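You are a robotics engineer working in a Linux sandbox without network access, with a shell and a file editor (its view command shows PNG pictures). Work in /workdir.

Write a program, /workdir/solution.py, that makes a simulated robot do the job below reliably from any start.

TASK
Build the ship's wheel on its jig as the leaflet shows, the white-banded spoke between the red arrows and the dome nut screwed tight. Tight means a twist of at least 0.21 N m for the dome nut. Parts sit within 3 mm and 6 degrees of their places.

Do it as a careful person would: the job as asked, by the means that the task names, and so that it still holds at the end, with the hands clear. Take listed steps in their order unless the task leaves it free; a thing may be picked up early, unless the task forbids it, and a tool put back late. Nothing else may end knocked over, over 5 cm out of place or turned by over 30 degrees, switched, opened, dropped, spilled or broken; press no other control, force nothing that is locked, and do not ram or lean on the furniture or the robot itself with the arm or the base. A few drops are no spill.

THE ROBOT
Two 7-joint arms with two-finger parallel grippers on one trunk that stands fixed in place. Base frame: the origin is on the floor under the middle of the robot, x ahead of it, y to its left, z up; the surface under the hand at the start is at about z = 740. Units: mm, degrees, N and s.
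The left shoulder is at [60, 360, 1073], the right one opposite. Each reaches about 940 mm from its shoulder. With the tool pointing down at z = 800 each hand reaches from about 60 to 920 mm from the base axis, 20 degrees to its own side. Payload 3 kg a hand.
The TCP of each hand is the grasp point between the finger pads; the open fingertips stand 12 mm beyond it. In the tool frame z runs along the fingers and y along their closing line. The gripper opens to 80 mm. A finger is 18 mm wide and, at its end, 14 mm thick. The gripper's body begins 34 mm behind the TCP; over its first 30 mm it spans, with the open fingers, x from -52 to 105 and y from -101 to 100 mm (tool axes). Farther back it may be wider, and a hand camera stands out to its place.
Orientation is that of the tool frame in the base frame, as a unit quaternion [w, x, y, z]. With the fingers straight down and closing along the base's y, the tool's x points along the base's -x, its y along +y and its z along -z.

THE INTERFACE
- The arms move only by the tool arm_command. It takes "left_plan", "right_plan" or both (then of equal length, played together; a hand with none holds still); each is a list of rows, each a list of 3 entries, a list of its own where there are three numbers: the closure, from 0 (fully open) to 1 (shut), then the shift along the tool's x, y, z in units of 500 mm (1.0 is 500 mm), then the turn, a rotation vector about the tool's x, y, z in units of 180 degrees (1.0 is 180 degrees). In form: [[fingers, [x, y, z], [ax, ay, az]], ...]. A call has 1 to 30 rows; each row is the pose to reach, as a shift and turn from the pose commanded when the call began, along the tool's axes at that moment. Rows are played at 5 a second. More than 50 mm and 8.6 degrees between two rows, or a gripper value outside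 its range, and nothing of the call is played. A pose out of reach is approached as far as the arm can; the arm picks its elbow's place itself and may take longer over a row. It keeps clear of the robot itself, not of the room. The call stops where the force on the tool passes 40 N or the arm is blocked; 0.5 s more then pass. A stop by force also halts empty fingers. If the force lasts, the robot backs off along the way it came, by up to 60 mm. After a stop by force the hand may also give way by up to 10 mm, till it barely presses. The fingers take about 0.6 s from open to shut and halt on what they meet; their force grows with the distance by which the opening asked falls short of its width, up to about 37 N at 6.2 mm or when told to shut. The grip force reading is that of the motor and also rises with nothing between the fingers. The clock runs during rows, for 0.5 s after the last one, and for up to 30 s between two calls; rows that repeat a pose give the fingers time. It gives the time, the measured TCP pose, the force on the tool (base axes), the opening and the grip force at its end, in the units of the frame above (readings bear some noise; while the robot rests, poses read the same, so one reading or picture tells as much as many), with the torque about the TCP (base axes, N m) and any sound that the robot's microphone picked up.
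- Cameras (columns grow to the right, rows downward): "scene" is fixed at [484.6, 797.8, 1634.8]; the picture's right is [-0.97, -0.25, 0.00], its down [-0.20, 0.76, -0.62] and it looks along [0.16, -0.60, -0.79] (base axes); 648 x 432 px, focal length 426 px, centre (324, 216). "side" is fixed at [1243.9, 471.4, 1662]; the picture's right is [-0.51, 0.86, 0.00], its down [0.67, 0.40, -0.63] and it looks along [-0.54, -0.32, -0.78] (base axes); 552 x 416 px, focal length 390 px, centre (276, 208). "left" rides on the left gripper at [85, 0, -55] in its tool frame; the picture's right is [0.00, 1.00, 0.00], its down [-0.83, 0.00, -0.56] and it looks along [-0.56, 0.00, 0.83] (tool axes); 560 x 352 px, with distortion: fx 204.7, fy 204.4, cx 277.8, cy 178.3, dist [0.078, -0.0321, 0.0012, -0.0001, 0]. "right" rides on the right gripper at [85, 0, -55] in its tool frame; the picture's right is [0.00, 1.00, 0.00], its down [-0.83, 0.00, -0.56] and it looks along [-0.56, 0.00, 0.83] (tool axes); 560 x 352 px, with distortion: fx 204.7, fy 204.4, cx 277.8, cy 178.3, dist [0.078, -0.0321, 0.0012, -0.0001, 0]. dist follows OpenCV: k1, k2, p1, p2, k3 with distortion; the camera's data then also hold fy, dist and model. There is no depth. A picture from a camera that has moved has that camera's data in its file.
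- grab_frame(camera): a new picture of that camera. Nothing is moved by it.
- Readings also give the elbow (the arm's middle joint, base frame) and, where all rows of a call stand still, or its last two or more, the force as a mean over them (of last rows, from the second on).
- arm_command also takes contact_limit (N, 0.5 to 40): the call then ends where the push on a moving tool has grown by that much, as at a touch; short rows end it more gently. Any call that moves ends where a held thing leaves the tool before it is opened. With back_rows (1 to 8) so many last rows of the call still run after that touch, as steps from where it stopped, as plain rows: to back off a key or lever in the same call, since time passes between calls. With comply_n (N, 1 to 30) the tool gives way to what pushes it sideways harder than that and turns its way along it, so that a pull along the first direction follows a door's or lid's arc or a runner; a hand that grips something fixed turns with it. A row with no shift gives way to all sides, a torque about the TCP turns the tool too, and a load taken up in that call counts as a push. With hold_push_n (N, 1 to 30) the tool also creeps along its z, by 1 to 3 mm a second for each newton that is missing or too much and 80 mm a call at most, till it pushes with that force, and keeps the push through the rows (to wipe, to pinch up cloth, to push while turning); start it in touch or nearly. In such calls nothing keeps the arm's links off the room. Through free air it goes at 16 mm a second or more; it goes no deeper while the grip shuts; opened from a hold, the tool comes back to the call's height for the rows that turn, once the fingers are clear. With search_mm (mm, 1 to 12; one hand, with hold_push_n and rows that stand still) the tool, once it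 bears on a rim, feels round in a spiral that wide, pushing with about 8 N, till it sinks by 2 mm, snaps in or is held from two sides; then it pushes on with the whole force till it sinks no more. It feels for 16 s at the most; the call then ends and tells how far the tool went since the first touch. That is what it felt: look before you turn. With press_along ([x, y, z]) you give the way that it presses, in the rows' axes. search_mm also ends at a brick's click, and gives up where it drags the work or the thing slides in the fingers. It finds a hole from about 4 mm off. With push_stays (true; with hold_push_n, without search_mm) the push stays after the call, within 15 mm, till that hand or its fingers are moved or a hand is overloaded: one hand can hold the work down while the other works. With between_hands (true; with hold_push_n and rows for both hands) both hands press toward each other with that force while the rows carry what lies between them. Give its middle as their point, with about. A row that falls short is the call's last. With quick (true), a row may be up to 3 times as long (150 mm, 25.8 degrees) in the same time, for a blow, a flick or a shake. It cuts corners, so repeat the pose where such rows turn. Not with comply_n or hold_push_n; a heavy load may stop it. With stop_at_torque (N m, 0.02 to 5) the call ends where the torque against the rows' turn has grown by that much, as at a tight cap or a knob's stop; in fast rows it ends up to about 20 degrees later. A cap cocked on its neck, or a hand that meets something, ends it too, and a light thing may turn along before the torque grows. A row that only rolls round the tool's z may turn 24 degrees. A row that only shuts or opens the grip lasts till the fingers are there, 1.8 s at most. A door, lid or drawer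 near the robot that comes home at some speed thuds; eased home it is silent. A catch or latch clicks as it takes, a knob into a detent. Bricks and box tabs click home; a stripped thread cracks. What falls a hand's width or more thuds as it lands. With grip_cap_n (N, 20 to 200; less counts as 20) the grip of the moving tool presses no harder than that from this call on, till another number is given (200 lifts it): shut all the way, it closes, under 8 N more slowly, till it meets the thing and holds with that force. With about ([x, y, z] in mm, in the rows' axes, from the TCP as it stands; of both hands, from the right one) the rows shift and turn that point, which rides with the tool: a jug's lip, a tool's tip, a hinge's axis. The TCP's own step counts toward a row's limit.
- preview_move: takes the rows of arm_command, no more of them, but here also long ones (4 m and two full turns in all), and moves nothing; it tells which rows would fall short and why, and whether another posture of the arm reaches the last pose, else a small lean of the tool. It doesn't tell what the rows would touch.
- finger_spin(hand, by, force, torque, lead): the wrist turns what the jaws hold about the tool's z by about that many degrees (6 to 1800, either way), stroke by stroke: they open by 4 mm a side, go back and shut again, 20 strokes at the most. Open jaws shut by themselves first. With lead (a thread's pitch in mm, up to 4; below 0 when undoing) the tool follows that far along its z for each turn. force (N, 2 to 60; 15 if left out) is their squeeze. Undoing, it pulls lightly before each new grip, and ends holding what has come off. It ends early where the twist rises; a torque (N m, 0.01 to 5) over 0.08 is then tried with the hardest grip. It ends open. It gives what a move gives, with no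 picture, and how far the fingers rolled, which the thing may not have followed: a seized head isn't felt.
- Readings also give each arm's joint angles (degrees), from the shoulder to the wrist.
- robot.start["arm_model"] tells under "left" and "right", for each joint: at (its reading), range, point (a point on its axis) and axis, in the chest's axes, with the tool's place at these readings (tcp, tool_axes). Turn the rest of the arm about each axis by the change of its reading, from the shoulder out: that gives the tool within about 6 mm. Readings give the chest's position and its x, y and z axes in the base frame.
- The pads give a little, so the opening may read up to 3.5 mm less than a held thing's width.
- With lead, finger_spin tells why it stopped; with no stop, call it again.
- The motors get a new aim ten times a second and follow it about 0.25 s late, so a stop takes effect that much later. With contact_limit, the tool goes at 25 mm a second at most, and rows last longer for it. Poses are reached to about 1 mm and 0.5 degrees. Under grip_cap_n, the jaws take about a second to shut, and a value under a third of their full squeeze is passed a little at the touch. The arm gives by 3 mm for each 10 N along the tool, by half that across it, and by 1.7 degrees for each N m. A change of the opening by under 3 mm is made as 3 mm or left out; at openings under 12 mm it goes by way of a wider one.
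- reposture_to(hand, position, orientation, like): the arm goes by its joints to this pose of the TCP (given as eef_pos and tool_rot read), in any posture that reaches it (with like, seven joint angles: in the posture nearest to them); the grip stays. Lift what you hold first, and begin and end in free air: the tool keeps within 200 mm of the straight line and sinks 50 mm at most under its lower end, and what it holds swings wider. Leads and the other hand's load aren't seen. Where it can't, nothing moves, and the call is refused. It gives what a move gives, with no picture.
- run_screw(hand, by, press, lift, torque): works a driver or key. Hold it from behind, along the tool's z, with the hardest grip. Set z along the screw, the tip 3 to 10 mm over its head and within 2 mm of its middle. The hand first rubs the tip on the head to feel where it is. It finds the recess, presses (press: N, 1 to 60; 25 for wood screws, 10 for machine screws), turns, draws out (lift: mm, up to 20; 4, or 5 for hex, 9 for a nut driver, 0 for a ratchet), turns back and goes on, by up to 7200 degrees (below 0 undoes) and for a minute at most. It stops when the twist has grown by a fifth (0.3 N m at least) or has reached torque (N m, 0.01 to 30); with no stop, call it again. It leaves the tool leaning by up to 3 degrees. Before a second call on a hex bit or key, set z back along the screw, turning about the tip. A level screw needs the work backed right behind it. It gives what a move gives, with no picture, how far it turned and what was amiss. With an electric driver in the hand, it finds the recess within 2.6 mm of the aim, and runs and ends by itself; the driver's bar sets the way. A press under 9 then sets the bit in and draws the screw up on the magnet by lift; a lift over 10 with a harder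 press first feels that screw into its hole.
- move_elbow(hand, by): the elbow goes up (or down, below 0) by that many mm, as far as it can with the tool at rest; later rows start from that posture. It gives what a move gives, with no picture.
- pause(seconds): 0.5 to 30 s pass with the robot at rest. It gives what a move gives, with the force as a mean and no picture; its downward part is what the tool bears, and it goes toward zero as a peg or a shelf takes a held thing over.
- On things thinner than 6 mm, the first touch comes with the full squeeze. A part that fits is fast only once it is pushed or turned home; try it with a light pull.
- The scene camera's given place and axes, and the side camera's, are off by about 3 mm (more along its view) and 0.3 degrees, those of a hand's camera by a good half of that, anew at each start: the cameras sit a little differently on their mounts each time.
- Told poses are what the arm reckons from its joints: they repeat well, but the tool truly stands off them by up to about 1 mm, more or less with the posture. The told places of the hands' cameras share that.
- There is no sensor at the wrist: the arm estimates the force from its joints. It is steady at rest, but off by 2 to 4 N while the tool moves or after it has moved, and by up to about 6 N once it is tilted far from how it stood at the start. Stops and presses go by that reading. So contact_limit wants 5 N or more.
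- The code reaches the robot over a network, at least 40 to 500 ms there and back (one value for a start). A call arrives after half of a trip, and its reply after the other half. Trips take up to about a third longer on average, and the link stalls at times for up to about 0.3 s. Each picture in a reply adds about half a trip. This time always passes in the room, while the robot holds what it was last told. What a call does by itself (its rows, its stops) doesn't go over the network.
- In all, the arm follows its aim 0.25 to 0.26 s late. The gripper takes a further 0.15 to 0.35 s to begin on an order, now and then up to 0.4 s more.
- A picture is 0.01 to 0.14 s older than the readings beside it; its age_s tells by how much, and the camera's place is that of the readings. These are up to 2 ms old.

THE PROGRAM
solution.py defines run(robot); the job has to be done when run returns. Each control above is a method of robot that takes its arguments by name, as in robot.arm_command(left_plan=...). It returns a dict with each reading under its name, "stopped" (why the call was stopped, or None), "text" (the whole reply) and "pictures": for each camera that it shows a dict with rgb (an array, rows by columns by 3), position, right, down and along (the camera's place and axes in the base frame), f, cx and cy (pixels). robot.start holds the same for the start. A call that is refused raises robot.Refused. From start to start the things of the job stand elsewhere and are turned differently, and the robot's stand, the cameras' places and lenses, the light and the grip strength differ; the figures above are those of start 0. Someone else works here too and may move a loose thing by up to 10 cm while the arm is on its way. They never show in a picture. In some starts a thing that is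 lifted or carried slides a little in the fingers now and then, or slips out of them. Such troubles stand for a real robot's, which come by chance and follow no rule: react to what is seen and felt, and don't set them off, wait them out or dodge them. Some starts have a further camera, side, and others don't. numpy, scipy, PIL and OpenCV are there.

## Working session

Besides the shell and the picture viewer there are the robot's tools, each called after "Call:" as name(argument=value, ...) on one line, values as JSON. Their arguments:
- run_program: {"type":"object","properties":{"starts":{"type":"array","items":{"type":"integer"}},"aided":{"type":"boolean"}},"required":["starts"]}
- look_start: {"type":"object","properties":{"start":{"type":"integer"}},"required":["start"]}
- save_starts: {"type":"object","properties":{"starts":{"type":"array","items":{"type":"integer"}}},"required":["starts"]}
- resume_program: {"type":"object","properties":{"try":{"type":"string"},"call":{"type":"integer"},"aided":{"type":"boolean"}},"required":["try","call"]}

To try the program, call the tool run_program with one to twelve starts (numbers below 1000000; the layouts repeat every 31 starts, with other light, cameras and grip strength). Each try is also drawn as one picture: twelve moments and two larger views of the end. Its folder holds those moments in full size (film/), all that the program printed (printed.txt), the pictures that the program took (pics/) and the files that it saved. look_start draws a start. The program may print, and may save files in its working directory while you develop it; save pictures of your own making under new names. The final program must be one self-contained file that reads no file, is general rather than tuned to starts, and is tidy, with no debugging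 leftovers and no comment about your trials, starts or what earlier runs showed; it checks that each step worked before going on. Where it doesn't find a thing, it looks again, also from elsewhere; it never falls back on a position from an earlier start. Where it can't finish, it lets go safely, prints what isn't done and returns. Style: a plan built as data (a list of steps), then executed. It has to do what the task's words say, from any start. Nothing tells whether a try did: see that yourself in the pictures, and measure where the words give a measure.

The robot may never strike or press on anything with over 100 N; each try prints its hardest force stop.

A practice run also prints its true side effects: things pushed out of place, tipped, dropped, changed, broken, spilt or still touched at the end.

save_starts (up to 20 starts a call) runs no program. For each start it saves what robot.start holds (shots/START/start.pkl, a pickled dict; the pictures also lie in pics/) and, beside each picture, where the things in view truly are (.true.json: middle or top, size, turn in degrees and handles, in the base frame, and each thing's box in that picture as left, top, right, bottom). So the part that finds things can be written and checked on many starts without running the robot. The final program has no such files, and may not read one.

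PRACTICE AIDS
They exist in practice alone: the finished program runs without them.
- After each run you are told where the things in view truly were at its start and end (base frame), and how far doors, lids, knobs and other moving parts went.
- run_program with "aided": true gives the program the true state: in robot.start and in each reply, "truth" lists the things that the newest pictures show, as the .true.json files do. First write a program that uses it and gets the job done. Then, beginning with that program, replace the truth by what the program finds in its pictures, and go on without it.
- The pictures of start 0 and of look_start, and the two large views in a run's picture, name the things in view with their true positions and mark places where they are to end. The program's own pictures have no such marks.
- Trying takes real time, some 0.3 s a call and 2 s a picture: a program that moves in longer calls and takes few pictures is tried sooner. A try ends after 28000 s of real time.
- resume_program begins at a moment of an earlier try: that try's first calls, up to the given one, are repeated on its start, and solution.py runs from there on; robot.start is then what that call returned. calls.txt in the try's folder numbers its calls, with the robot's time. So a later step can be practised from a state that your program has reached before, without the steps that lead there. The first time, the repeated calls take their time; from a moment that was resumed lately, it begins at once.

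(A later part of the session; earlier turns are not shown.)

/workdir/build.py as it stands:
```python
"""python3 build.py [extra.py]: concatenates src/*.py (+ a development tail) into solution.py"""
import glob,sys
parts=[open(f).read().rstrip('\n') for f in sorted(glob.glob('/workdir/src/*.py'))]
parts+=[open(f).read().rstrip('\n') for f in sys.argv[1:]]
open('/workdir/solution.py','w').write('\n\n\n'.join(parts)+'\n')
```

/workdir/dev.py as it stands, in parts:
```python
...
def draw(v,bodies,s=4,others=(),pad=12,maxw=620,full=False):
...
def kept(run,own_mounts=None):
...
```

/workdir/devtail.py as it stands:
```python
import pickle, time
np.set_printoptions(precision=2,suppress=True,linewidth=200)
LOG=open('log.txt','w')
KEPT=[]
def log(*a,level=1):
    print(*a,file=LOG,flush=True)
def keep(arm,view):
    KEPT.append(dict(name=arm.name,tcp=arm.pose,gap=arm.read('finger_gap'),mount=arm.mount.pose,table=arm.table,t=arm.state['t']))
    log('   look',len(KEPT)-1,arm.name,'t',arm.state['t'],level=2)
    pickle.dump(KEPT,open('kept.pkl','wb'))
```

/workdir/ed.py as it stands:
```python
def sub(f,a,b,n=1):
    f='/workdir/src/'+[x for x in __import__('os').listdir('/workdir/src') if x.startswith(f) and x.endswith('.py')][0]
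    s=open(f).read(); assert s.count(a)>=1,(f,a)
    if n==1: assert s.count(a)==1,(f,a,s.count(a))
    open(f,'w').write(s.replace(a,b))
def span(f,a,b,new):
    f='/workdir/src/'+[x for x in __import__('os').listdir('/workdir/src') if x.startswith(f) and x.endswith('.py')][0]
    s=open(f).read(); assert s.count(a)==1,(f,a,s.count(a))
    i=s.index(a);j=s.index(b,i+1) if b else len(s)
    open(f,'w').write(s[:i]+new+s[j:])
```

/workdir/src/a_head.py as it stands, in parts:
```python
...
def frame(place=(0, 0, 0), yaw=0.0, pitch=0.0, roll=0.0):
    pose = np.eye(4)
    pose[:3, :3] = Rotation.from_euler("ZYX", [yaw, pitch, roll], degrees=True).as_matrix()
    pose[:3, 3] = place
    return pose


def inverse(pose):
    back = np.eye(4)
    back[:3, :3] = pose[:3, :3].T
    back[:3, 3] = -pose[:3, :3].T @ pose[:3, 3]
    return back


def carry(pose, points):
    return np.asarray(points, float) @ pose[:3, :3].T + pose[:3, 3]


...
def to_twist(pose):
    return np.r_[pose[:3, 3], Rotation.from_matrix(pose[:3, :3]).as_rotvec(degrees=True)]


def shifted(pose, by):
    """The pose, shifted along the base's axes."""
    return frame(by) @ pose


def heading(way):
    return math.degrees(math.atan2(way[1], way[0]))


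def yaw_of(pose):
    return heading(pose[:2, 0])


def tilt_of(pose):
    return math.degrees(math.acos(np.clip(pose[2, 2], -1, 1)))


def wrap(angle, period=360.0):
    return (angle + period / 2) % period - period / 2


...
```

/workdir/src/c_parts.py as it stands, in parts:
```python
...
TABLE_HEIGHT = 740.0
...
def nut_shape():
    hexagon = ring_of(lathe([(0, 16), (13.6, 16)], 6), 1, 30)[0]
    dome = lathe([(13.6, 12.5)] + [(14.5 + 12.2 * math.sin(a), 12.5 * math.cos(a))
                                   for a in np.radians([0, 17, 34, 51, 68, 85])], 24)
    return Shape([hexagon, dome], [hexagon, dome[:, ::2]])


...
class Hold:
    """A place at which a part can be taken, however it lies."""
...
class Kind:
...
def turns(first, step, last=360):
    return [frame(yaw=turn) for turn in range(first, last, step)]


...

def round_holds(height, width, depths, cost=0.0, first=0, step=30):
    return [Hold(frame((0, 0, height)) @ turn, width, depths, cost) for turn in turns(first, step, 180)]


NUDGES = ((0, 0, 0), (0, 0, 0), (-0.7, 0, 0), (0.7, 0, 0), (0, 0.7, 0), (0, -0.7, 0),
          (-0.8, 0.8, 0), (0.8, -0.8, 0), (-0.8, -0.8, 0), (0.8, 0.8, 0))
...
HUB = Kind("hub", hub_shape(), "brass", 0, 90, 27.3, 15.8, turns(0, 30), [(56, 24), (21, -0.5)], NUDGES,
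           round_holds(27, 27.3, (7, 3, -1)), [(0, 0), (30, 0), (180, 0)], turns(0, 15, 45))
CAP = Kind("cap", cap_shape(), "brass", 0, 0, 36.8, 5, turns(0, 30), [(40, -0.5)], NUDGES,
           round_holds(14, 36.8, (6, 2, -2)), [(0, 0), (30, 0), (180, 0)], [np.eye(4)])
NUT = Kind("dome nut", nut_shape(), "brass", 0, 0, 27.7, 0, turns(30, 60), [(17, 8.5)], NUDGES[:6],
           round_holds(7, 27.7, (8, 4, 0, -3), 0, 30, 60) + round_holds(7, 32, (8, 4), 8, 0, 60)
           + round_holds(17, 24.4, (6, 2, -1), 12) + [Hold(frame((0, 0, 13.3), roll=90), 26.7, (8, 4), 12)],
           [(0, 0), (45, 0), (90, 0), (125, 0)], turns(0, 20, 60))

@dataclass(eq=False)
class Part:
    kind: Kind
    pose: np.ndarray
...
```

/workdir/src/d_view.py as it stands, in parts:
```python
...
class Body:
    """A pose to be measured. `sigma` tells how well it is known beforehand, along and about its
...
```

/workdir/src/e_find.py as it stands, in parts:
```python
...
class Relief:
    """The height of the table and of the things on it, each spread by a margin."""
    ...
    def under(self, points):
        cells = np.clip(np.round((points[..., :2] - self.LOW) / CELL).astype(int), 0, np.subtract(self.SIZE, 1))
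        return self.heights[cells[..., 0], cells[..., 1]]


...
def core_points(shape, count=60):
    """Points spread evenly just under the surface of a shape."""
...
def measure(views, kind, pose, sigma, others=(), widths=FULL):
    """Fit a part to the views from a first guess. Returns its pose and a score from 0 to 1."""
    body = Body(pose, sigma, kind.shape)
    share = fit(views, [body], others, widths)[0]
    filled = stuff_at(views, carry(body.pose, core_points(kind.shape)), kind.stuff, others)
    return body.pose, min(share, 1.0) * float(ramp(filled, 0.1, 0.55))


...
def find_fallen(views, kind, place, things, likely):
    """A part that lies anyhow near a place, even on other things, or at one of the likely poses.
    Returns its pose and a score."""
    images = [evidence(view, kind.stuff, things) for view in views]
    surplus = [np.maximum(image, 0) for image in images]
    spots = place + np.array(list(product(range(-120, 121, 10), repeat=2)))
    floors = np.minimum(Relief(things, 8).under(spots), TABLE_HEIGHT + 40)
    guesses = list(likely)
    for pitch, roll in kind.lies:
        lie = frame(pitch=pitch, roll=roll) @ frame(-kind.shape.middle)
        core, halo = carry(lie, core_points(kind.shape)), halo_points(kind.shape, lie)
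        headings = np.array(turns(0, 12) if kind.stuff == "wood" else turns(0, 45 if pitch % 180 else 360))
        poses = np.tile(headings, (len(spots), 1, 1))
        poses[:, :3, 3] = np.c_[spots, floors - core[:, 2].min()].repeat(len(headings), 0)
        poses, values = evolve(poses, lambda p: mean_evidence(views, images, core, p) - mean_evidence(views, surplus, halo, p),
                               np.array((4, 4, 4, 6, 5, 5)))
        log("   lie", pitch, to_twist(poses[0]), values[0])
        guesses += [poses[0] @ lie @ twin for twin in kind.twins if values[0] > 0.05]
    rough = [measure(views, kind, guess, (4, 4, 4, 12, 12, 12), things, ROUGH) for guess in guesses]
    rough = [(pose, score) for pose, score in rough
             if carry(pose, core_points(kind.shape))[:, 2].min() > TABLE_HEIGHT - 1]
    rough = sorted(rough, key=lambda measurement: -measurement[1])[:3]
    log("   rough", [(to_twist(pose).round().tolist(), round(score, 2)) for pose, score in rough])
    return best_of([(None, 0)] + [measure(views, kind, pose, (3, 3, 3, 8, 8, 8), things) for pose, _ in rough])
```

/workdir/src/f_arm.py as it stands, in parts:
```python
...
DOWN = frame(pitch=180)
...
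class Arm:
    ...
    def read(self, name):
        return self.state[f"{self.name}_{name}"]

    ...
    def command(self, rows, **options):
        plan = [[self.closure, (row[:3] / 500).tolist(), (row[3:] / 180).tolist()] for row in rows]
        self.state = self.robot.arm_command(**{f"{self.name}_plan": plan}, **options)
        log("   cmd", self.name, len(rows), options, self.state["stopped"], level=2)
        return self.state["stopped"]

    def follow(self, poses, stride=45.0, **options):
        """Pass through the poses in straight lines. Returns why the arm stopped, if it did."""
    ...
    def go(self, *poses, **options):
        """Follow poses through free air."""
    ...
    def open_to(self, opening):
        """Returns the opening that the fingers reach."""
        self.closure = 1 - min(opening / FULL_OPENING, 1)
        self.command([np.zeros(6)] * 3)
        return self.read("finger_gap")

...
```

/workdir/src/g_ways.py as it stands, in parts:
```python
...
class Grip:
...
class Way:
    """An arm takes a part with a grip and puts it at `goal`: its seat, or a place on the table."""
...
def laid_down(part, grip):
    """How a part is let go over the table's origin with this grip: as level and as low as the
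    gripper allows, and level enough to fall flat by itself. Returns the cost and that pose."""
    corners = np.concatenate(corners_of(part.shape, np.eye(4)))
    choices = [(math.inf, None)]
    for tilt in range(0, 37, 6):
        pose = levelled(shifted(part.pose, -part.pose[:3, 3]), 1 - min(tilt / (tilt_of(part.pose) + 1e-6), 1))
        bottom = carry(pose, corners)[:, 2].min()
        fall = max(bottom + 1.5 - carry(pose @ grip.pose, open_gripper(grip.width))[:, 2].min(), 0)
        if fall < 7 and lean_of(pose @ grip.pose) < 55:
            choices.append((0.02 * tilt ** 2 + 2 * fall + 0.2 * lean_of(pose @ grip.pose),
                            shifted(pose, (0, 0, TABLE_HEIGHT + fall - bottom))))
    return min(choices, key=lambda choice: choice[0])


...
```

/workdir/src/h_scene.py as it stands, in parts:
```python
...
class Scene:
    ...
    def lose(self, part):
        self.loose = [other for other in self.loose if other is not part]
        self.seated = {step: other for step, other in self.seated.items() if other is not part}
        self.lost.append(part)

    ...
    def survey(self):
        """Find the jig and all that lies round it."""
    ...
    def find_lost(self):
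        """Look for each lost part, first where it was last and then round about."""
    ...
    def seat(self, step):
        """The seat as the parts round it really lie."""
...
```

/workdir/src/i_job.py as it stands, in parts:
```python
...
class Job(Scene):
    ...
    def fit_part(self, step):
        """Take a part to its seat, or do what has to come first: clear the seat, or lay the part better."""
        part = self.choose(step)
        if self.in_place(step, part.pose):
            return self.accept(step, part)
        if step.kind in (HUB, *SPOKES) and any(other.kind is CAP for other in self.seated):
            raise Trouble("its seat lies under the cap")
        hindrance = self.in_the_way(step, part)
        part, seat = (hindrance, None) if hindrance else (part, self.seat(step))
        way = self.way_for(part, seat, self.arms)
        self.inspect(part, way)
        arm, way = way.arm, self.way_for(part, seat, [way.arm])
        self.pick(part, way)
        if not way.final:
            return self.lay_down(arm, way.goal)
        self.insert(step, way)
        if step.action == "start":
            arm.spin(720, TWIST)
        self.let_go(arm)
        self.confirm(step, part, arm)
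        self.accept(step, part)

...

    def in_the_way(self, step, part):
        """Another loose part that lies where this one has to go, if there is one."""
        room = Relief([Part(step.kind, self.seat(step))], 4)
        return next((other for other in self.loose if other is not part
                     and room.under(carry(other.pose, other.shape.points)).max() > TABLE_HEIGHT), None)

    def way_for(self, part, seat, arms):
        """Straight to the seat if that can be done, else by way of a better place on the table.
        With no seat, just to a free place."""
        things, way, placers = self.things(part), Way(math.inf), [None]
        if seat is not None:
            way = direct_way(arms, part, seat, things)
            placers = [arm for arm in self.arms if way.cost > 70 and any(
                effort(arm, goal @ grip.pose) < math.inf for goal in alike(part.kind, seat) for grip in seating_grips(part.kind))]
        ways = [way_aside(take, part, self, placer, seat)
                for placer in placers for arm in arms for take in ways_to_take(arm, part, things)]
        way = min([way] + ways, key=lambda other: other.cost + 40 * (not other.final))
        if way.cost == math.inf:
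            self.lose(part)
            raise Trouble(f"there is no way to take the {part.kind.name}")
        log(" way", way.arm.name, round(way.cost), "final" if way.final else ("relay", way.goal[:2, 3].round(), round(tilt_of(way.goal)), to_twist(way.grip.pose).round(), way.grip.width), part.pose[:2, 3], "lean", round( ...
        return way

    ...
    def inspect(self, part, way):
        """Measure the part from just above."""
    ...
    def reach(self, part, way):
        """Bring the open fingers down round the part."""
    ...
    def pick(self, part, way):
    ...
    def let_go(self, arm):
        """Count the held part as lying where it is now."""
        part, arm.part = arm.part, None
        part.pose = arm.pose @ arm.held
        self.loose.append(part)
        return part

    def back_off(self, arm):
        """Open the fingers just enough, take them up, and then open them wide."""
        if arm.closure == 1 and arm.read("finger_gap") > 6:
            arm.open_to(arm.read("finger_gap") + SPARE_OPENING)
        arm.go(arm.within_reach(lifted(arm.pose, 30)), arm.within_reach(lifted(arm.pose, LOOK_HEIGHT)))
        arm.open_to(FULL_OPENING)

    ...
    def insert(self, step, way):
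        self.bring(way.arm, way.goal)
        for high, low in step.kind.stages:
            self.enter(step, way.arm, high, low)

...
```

View /workdir/v/a.png

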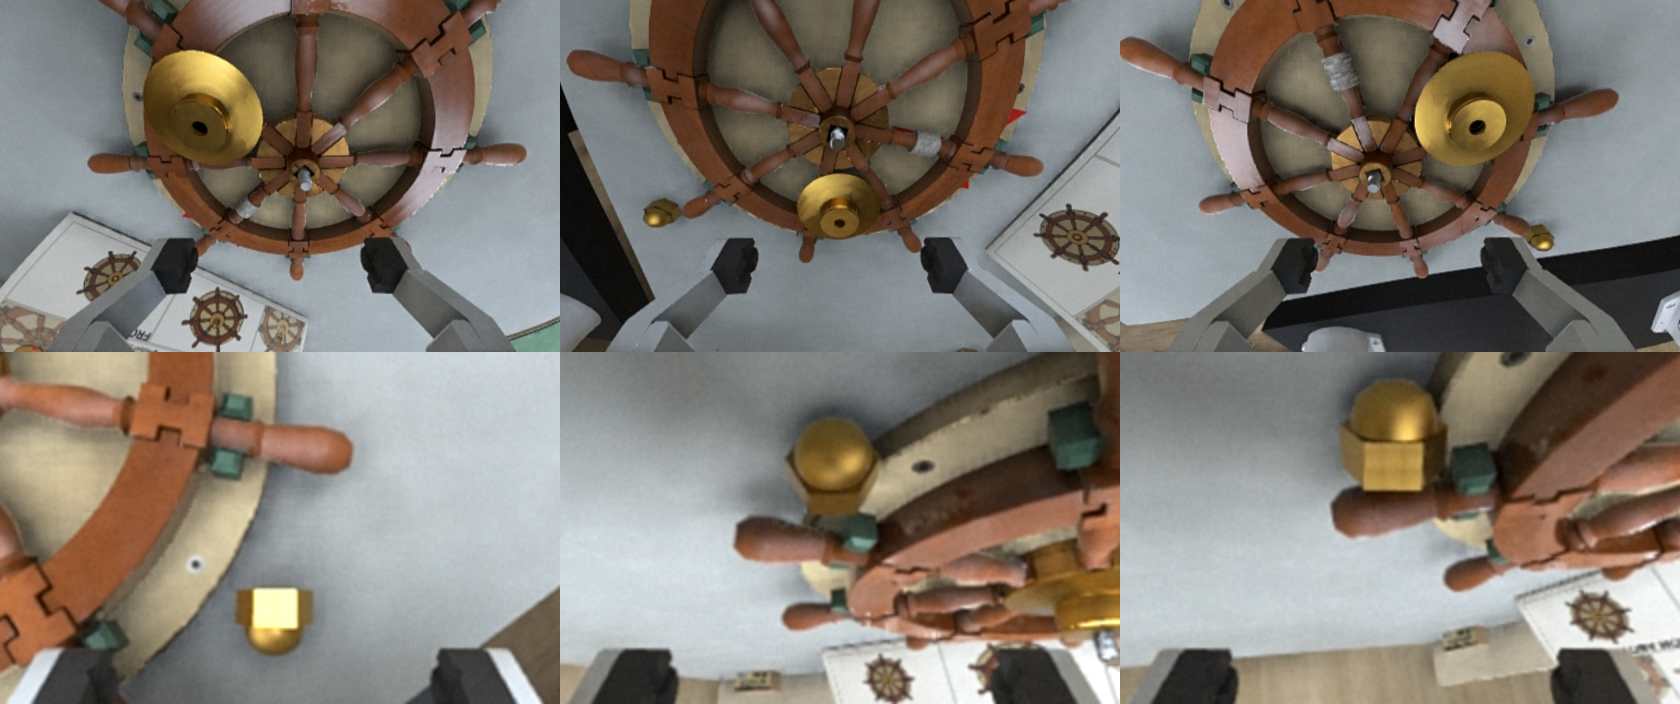

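```bash
cd /workdir && sed -n '/FORCED cap/,$p' runs/023_start13/log.txt | grep -E "lie|rough|search" | head -5 | cut -c1-300; cat > d15.py <<'E'
from dev import *
K=kept('023_start13');V=[K[i] for i in (97,98,99)]
out=[]
for pose in (frame((506,34,774),0,0,176),frame((506,34,774))):
    p,s=measure(V,CAP,pose,(3,3,3,8,8,8));print(to_twist(p),s)
    out+=[draw(v,[Body(p,shape=CAP.shape)],maxw=400) for v in V]
W=Image.new('RGB',(1200,800))
for k,im in enumerate(out): W.paste(im,(400*(k%3),400*(k//3)))
W.save('v/a.png')
E
python3 d15.py
```

```text
   lie 0 [506.35  36.96 789.35  -2.71  -3.04  -4.76] 0.9985682
   lie 30 [503.08  41.01 777.09 -10.85  -5.07  97.38] 0.9975615
   lie 180 [509.02  28.88 766.74   0.88   2.88  -3.63] 0.99818724
   rough [([506.0, 34.0, 774.0, -5.0, -179.0, 6.0], np.float64(0.96)), ([506.0, 34.0, 772.0, -4.0, 1.0, -7.0], np.float64(0.89)), ([507.0, 33.0, 767.0, -15.0, 8.0, 93.0], np.float64(0.45))]
 search cap [491.7   97.14] [ 506.46   34.25  774.14   -7.02 -179.17    5.89] 0.95
[506.56  34.13 774.3  176.13  -0.03  -1.14] 0.9596897857271401
[506.54  34.01 772.45  -4.02   0.81  -0.08] 0.8955990039086418
```

View /workdir/v/a.png

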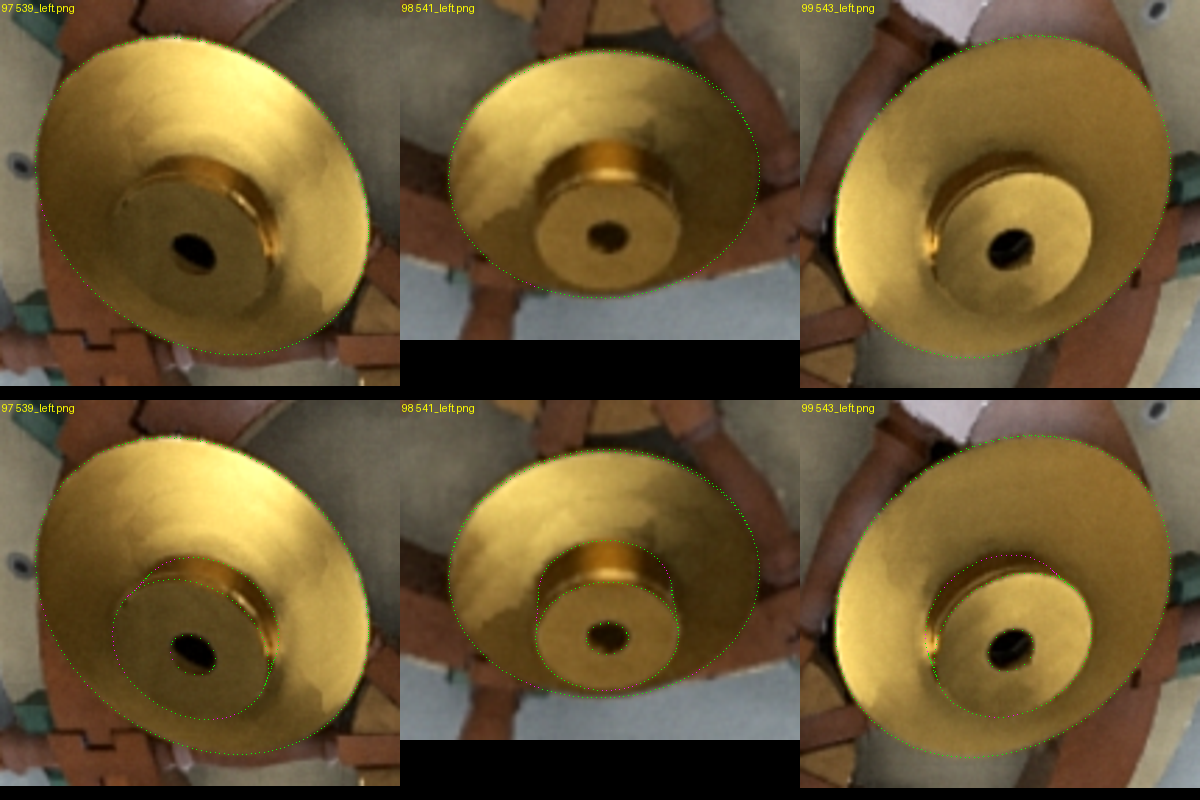

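```bash
cd /workdir && python3 - <<'E'
from ed import *
sub('c',"round_holds(27, 27.3, (7, 3, -1)), [(0, 0), (30, 0), (180, 0)]","round_holds(27, 27.3, (7, 3, -1)), [(0, 0), (30, 0)]")
sub('c',"round_holds(14, 36.8, (6, 2, -2)), [(0, 0), (30, 0), (180, 0)]","round_holds(14, 36.8, (6, 2, -2)), [(0, 0), (30, 0)]")
span('e','    rough = [(pose, score) for pose, score in rough','    rough = sorted(','''    rough = [(pose, score) for pose, score in rough if kind.stuff == "wood" or tilt_of(pose) < 150]
''')
E
cat > t_grip.py <<'E'
def run(robot):
    j=Job(robot);j.survey()
    nut=next(p for p in j.loose if p.kind is NUT)
    arm=j.arms[1]
    def refind():
        j.lose(nut);j.find_lost()
    def trial(tag,tool,width,cap=None):
        way=Way(0,arm,Grip(inverse(nut.pose)@tool,width))
        j.inspect(nut,way);j.reach(nut,way)
        arm.closure=1.0
        arm.command([np.zeros(6)]*8,**({'grip_cap_n':cap} if cap else {'grip_cap_n':200}));g0=arm.read('finger_gap')
        t=arm.pose
        s=arm.follow([shifted(t,(0,0,20))],stride=10);g1=arm.read('finger_gap')
        arm.command([np.zeros(6)]*25);g2=arm.read('finger_gap')
        print(tag,cap,g0,g1,g2,arm.read('grip_force'),s,flush=True)
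        arm.follow([shifted(t,(0,0,1))],stride=3,contact_limit=6)
        arm.open_to(width+9);j.back_off(arm);refind()
    for tip,cap in ((16,None),(18,None),(20,None),(21.5,None),(20,20)):
        trial(('dome',tip),frame((*nut.pose[:2,3],740+tip+12),0)@DOWN,25,cap)
    # lay it on its side
    yaw=wrap(yaw_of(nut.pose),60)
    tool=frame((*nut.pose[:2,3],748),yaw)@DOWN@frame(pitch=-35)@frame((0,0,-11))
    way=Way(0,arm,Grip(inverse(nut.pose)@tool,32));j.inspect(nut,way);j.pick(nut,way)
    c=nut.pose[:3,3]
    arm.go(shifted(arm.pose,(0,0,30)))
    goal=frame((*c[:2],756),yaw)@DOWN@frame(pitch=40)@frame((0,0,-11))
    arm.go(shifted(goal,(0,0,25)));arm.follow([goal],stride=3,contact_limit=6)
    j.lose(j.let_go(arm));j.back_off(arm);j.find_lost()
    print('side',to_twist(nut.pose),tilt_of(nut.pose))
    for kind,tip,cap in (('corner',10,None),('corner',15,None),('corner',18,None),('corner',20,None),('axial',11,None),('axial',17,None),('axial',20,None),('axial',20,20)):
        if tilt_of(nut.pose)<60: print('upright');break
        ax=heading(nut.pose[:2,2])
        p=carry(nut.pose,(0,0,7 if kind=='corner' else 13))
        trial((kind,tip),frame((*p[:2],740+tip+12),wrap(ax+(0 if kind=='corner' else 90),180))@DOWN,32 if kind=='corner' else 26.7,cap)
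E
python3 build.py devtail.py t_grip.py && python3 -c "import solution"
```

```text
(no output)
```

Call:
run_program(starts=[4])

```text
start 4: the program crashed; ended at 294 s after 140 calls; force stops 2, the hardest at 40 N; side effects: none; picture: runs/024_start4/film.png
truly, at the start (base frame, mm): wheel hub middle [842.0, -160.0, 758.0], turned -33.0 degrees; wheel spoke middle [730.0, 414.0, 751.0], turned 90.0 degrees; rim segment middle [504.0, -160.0, 750.0], turned -166.0 degrees; wheel spoke middle [589.0, 420.0, 751.0], turned -92.0 degrees; rim segment middle [505.0, -269.0, 750.0], turned 14.0 degrees; king spoke middle [636.0, 450.0, 751.0], turned 89.0 degrees; rim segment middle [618.0, -158.0, 750.0], turned 168.0 degrees; wheel spoke middle [867.0, 338.0, 751.0], turned 74.0 degrees; rim segment middle [575.0, -322.0, 750.0], turned 177.0 degrees; wheel spoke middle [487.0, 353.0, 751.0], turned -96.0 degrees; rim segment middle [655.0, -293.0, 750.0], turned -53.0 degrees; wheel spoke middle [686.0, 371.0, 751.0], turned -90.0 degrees; rim segment middle [690.0, -417.0, 750.0], turned -142.0 degrees; wheel spoke middle [791.0, 311.0, 751.0], turned -95.0 degrees; rim segment middle [684.0, -161.0, 750.0], turned -13.0 degrees; wheel spoke middle [542.0, 413.0, 751.0], turned 89.0 degrees
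truly, at the end (base frame, mm): wheel hub middle [842.0, -160.0, 758.0], turned -33.0 degrees; wheel spoke middle [730.0, 414.0, 751.0], turned 90.0 degrees; rim segment middle [504.0, -160.0, 750.0], turned -166.0 degrees; wheel spoke middle [589.0, 420.0, 751.0], turned -92.0 degrees; rim segment middle [505.0, -269.0, 750.0], turned 14.0 degrees; king spoke middle [636.0, 450.0, 751.0], turned 89.0 degrees; rim segment middle [618.0, -158.0, 750.0], turned 168.0 degrees; wheel spoke middle [867.0, 338.0, 751.0], turned 74.0 degrees; rim segment middle [575.0, -322.0, 750.0], turned 177.0 degrees; wheel spoke middle [487.0, 353.0, 751.0], turned -96.0 degrees; rim segment middle [655.0, -293.0, 750.0], turned -53.0 degrees; wheel spoke middle [686.0, 371.0, 751.0], turned -90.0 degrees; rim segment middle [690.0, -417.0, 750.0], turned -142.0 degrees; wheel spoke middle [791.0, 311.0, 751.0], turned -95.0 degrees; rim segment middle [684.0, -161.0, 750.0], turned -13.0 degrees; wheel spoke middle [542.0, 413.0, 751.0], turned 89.0 degrees
('dome', 16) None 23.8 23.8 23.8 27.0 None
('dome', 18) None 0.0 0.0 0.0 21.6 None
('dome', 20) None 0.0 0.0 0.0 21.1 None
('dome', 21.5) None 0.0 0.0 0.0 19.8 None
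('dome', 20) 20 0.0 0.0 0.0 20.5 None
Traceback (most recent call last):
  File "solution.py", line 1898, in run
    way=Way(0,arm,Grip(inverse(nut.pose)@tool,32));j.inspect(nut,way);j.pick(nut,way)
                                                   ~~~~~~~~~^^^^^^^^^
  File "solution.py", line 1708, in inspect
    raise Trouble(f"the {part.kind.name} is no longer where it was")
<run_path>.Trouble: the dome nut is no longer where it was
```

```bash
cd /workdir && ./L 024 "^stock" 170 | grep -v -E "recheck|lie|rough|sight" | tail -n +2; grep -E "cmd|look" runs/024_start4/log.txt | sed -n '17,62p' | cut -c1-150
```

```text
 inspect [-0.29 -0.08  0.16  0.    0.   -0.98] 0.93
 down None [-0.43 -0.09 -0.24 -0.    0.   -0.07] [0.4, 0.4, 0.6] 31.6
 search dome nut [520.37 -54.21] [520.62 -54.12 740.     0.     0.    84.45] 0.86
 inspect [-0.2   0.21  0.37  0.    0.   -0.26] 0.92
 down None [-0.04  0.28  0.07  0.    0.    0.09] [0.7, -0.8, -0.8] 32.0
 search dome nut [520.36 -54.28] [522.61 -52.8  740.     0.     0.    14.81] 0.85
 inspect [-0.   -0.13  0.06  0.    0.    1.01] 0.92
 down None [-0.06  0.32  0.16  0.23  0.    0.09] [1.6, 0.5, 1.0] 31.6
   lag [-1.4   0.94 -6.49  0.   -0.46  0.  ]
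 search dome nut [522.65 -52.92] [523.77 -51.33 740.     0.     0.    14.39] 0.85
 inspect [ 0.25 -0.76  0.04  0.    0.    1.01] 0.92
 down None [-0.11  0.2   0.14  0.12 -0.11 -0.02] [1.1, 0.0, -1.0] 32.4
 search dome nut [524.19 -52.01] [525.11 -49.27 740.     0.     0.    75.86] 0.83
 inspect [-0.59 -0.21  0.22  0.    0.    0.69] 0.92
 down None [ 0.39  0.    0.12  0.12 -0.23  0.11] [0.6, 0.0, 0.6] 32.4
   lag [-1.61  1.19 -6.    0.   -0.11  0.  ]
 search dome nut [525.19 -49.9 ] [526.17 -48.51 740.     0.     0.    75.53] 0.84
 inspect [0. 0. 0. 0. 0. 0.] 0.0
   cmd right 3 {} None
   look 16 right t 68.4
   cmd right 3 {} None
   cmd right 3 {} None
   cmd right 8 {'contact_limit': 10} None
   cmd right 8 {'grip_cap_n': 200} None
   cmd right 4 {} None
   cmd right 25 {} None
   cmd right 8 {'contact_limit': 6} None
   cmd right 3 {} None
   cmd right 3 {} None
   cmd right 3 {} None
   cmd right 4 {} None
   look 17 right t 94.9
   look 18 right t 99.1
   look 19 right t 103.3
   cmd right 3 {} None
   look 20 right t 112.7
   cmd right 3 {} None
   cmd right 3 {} None
   cmd right 8 {'contact_limit': 10} None
   cmd right 8 {'grip_cap_n': 200} None
   cmd right 4 {} None
   cmd right 25 {} None
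   cmd right 8 {'contact_limit': 6} None
   cmd right 3 {} None
   cmd right 3 {} None
   cmd right 3 {} None
   cmd right 3 {} None
   look 21 right t 140.1
   look 22 right t 144.4
   look 23 right t 148.7
   cmd right 2 {} None
   look 24 right t 157.8
   cmd right 3 {} None
   cmd right 3 {} None
   cmd right 8 {'contact_limit': 10} None
   cmd right 8 {'grip_cap_n': 200} stopped in row 1 (right hand): the force on the tool passed its limit at 40 N (the readings are from after the stop
   cmd right 4 {} None
   cmd right 25 {} None
   cmd right 8 {'contact_limit': 6} None
   cmd right 3 {} None
   cmd right 3 {} None
   cmd right 2 {} None
   cmd right 3 {} None
   cmd right 3 {} None
```

```bash
cd /workdir && grep -h "force on the tool passed" runs/024_start4/log.txt | head -1; ls runs/024_start4/film | head -20; python3 - <<'E'
exec(open('dev.py').read())
v=kept('024_start4')[24]
W=Image.new('RGB',(1500,700))
W.paste(Image.fromarray(np.clip(v.rgb*1.6,0,255).astype(np.uint8)).crop((130,190,430,352)).resize((1296,700),Image.BICUBIC),(0,0))
W.save('v/a.png')
E
```

```text
   cmd right 8 {'grip_cap_n': 200} stopped in row 1 (right hand): the force on the tool passed its limit at 40 N (the readings are from after the stop); the commanded pose is now the measured one
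00_0s.png
01_14s.png
02_34s.png
03_57s.png
04_79s.png
05_95s.png
06_119s.png
07_144s.png
08_175s.png
09_213s.png
10_251s.png
11_294s.png
```

View /workdir/v/a.png

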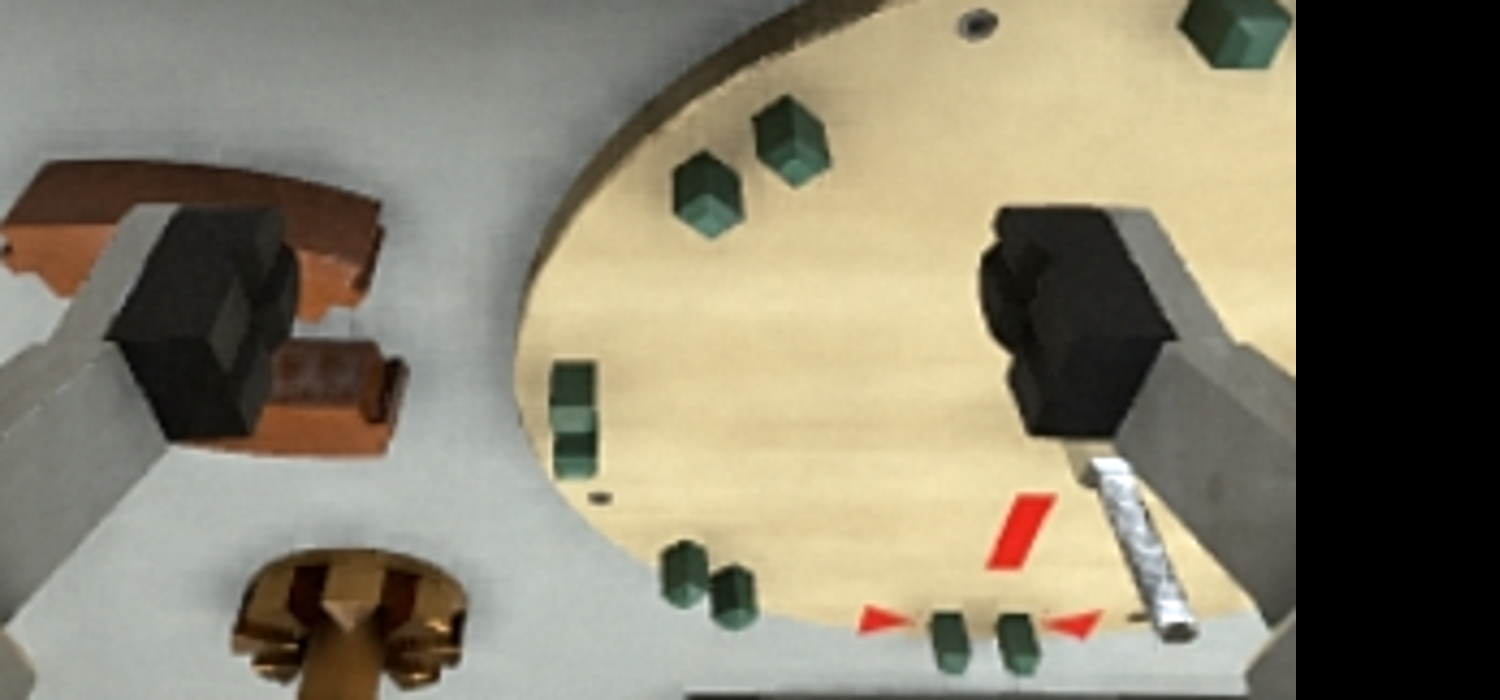

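```bash
cd /workdir && python3 - <<'E'
from ed import *
span('c','NUT = Kind("dome nut"','\n\n@dataclass(eq=False)','''NUT = nut_kind()
''')
sub('c','''def round_holds(height, width, depths, cost=0.0, first=0, step=30):
    return [Hold(frame((0, 0, height)) @ turn, width, depths, cost) for turn in turns(first, step, 180)]
''','''def round_holds(height, width, depths):
    return [Hold(frame((0, 0, height)) @ turn, width, depths) for turn in turns(0, 30, 180)]


def nut_kind():
    holds = [Hold(frame((0, 0, 7), turn), 27.7, (8, 4, 1)) for turn in (30, 90, 150)]
    holds += [Hold(frame((0, 0, 7), turn), 32, (8, 5.5, 3), 8) for turn in (0, 60, 120)]
    holds += [Hold(frame((0, 0, 17), turn), 24.4, (2.8, 1.5), 20, (180,)) for turn in range(0, 180, 15)]
    holds += [Hold(frame((0, 0, 13.3), roll=90), 26.7, (8, 4, 1), 12)]
    return Kind("dome nut", nut_shape(), "brass", 0, 0, 27.7, 0, turns(30, 60), [(17, 8.5)], NUDGES[:6],
                holds, [(0, 0), (45, 0), (90, 0), (125, 0)], turns(0, 20, 60))
''')
sub('g','''    """How a part is let go over the table's origin with this grip: as level and as low as the
    gripper allows, and level enough to fall flat by itself. Returns the cost and that pose."""''','''    """How a part is let go over the table's origin with this grip: low, and level enough to fall
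    flat by itself or else tilted as it is. Returns the cost and that pose."""''')
sub('g','for tilt in range(0, 37, 6):','for tilt in (*range(0, 37, 6), 180):')
span('i','        hindrance = self.in_the_way(step, part)','        if step.action == "start":','''        hindrance = self.in_the_way(step, part)
        way = self.take(hindrance) if hindrance else self.take(part, self.seat(step))
        if not way.final:
            return
        arm = way.arm
        self.insert(step, way)
''')
span('i','    def in_the_way(self','    def way_for(','''    def in_the_way(self, step, part):
        """Another loose part that lies on the jig or where this one has to go, if there is one."""
        room = Relief([self.jig, Part(step.kind, self.seat(step))], 4)
        return next((other for other in self.loose if other is not part
                     and room.under(carry(other.pose, core_points(other.shape))).max() > TABLE_HEIGHT), None)

''')
E
sed -n '/def way_for/,/def reach/p' src/i_job.py
```

```text
    def way_for(self, part, seat, arms):
        """Straight to the seat if that can be done, else by way of a better place on the table.
        With no seat, just to a free place."""
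        things, way, placers = self.things(part), Way(math.inf), [None]
        if seat is not None:
            way = direct_way(arms, part, seat, things)
            placers = [arm for arm in self.arms if way.cost > 70 and any(
                effort(arm, goal @ grip.pose) < math.inf for goal in alike(part.kind, seat) for grip in seating_grips(part.kind))]
        ways = [way_aside(take, part, self, placer, seat)
                for placer in placers for arm in arms for take in ways_to_take(arm, part, things)]
        way = min([way] + ways, key=lambda other: other.cost + 40 * (not other.final))
        if way.cost == math.inf:
            self.lose(part)
            raise Trouble(f"there is no way to take the {part.kind.name}")
        log(" way", way.arm.name, round(way.cost), "final" if way.final else ("relay", way.goal[:2, 3].round(), round(tilt_of(way.goal)), to_twist(way.grip.pose).round(), way.grip.width), part.pose[:2, 3], "lean", round(lean_of(part.pose @ way.grip.pose)), way.arm.posture(part.pose @ way.grip.pose).round()[[3, 5, 6]], way.arm.posture(way.goal @ way.grip.pose).round()[[3, 5, 6]])
        return way

    # Taking and laying down

    def inspect(self, part, way):
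        """Measure the part from just above."""
        arm = way.arm
        self.use(arm)
        arm.travel(arm.within_reach(lifted(part.pose @ way.grip.pose, LOOK_HEIGHT)))
        view = arm.look()
        pose, score = measure([view], part.kind, part.pose, (3, 3, 0.7, 0, 0, 4), self.things(part))
        log(" inspect", to_twist(inverse(part.pose) @ pose), round(score, 2))
        if score < 0.5:
            self.lose(part)
            raise Trouble(f"the {part.kind.name} is no longer where it was")
        part.pose = square_up([view], pose) if part.kind is HUB else pose

    def reach(self, part, way):
```

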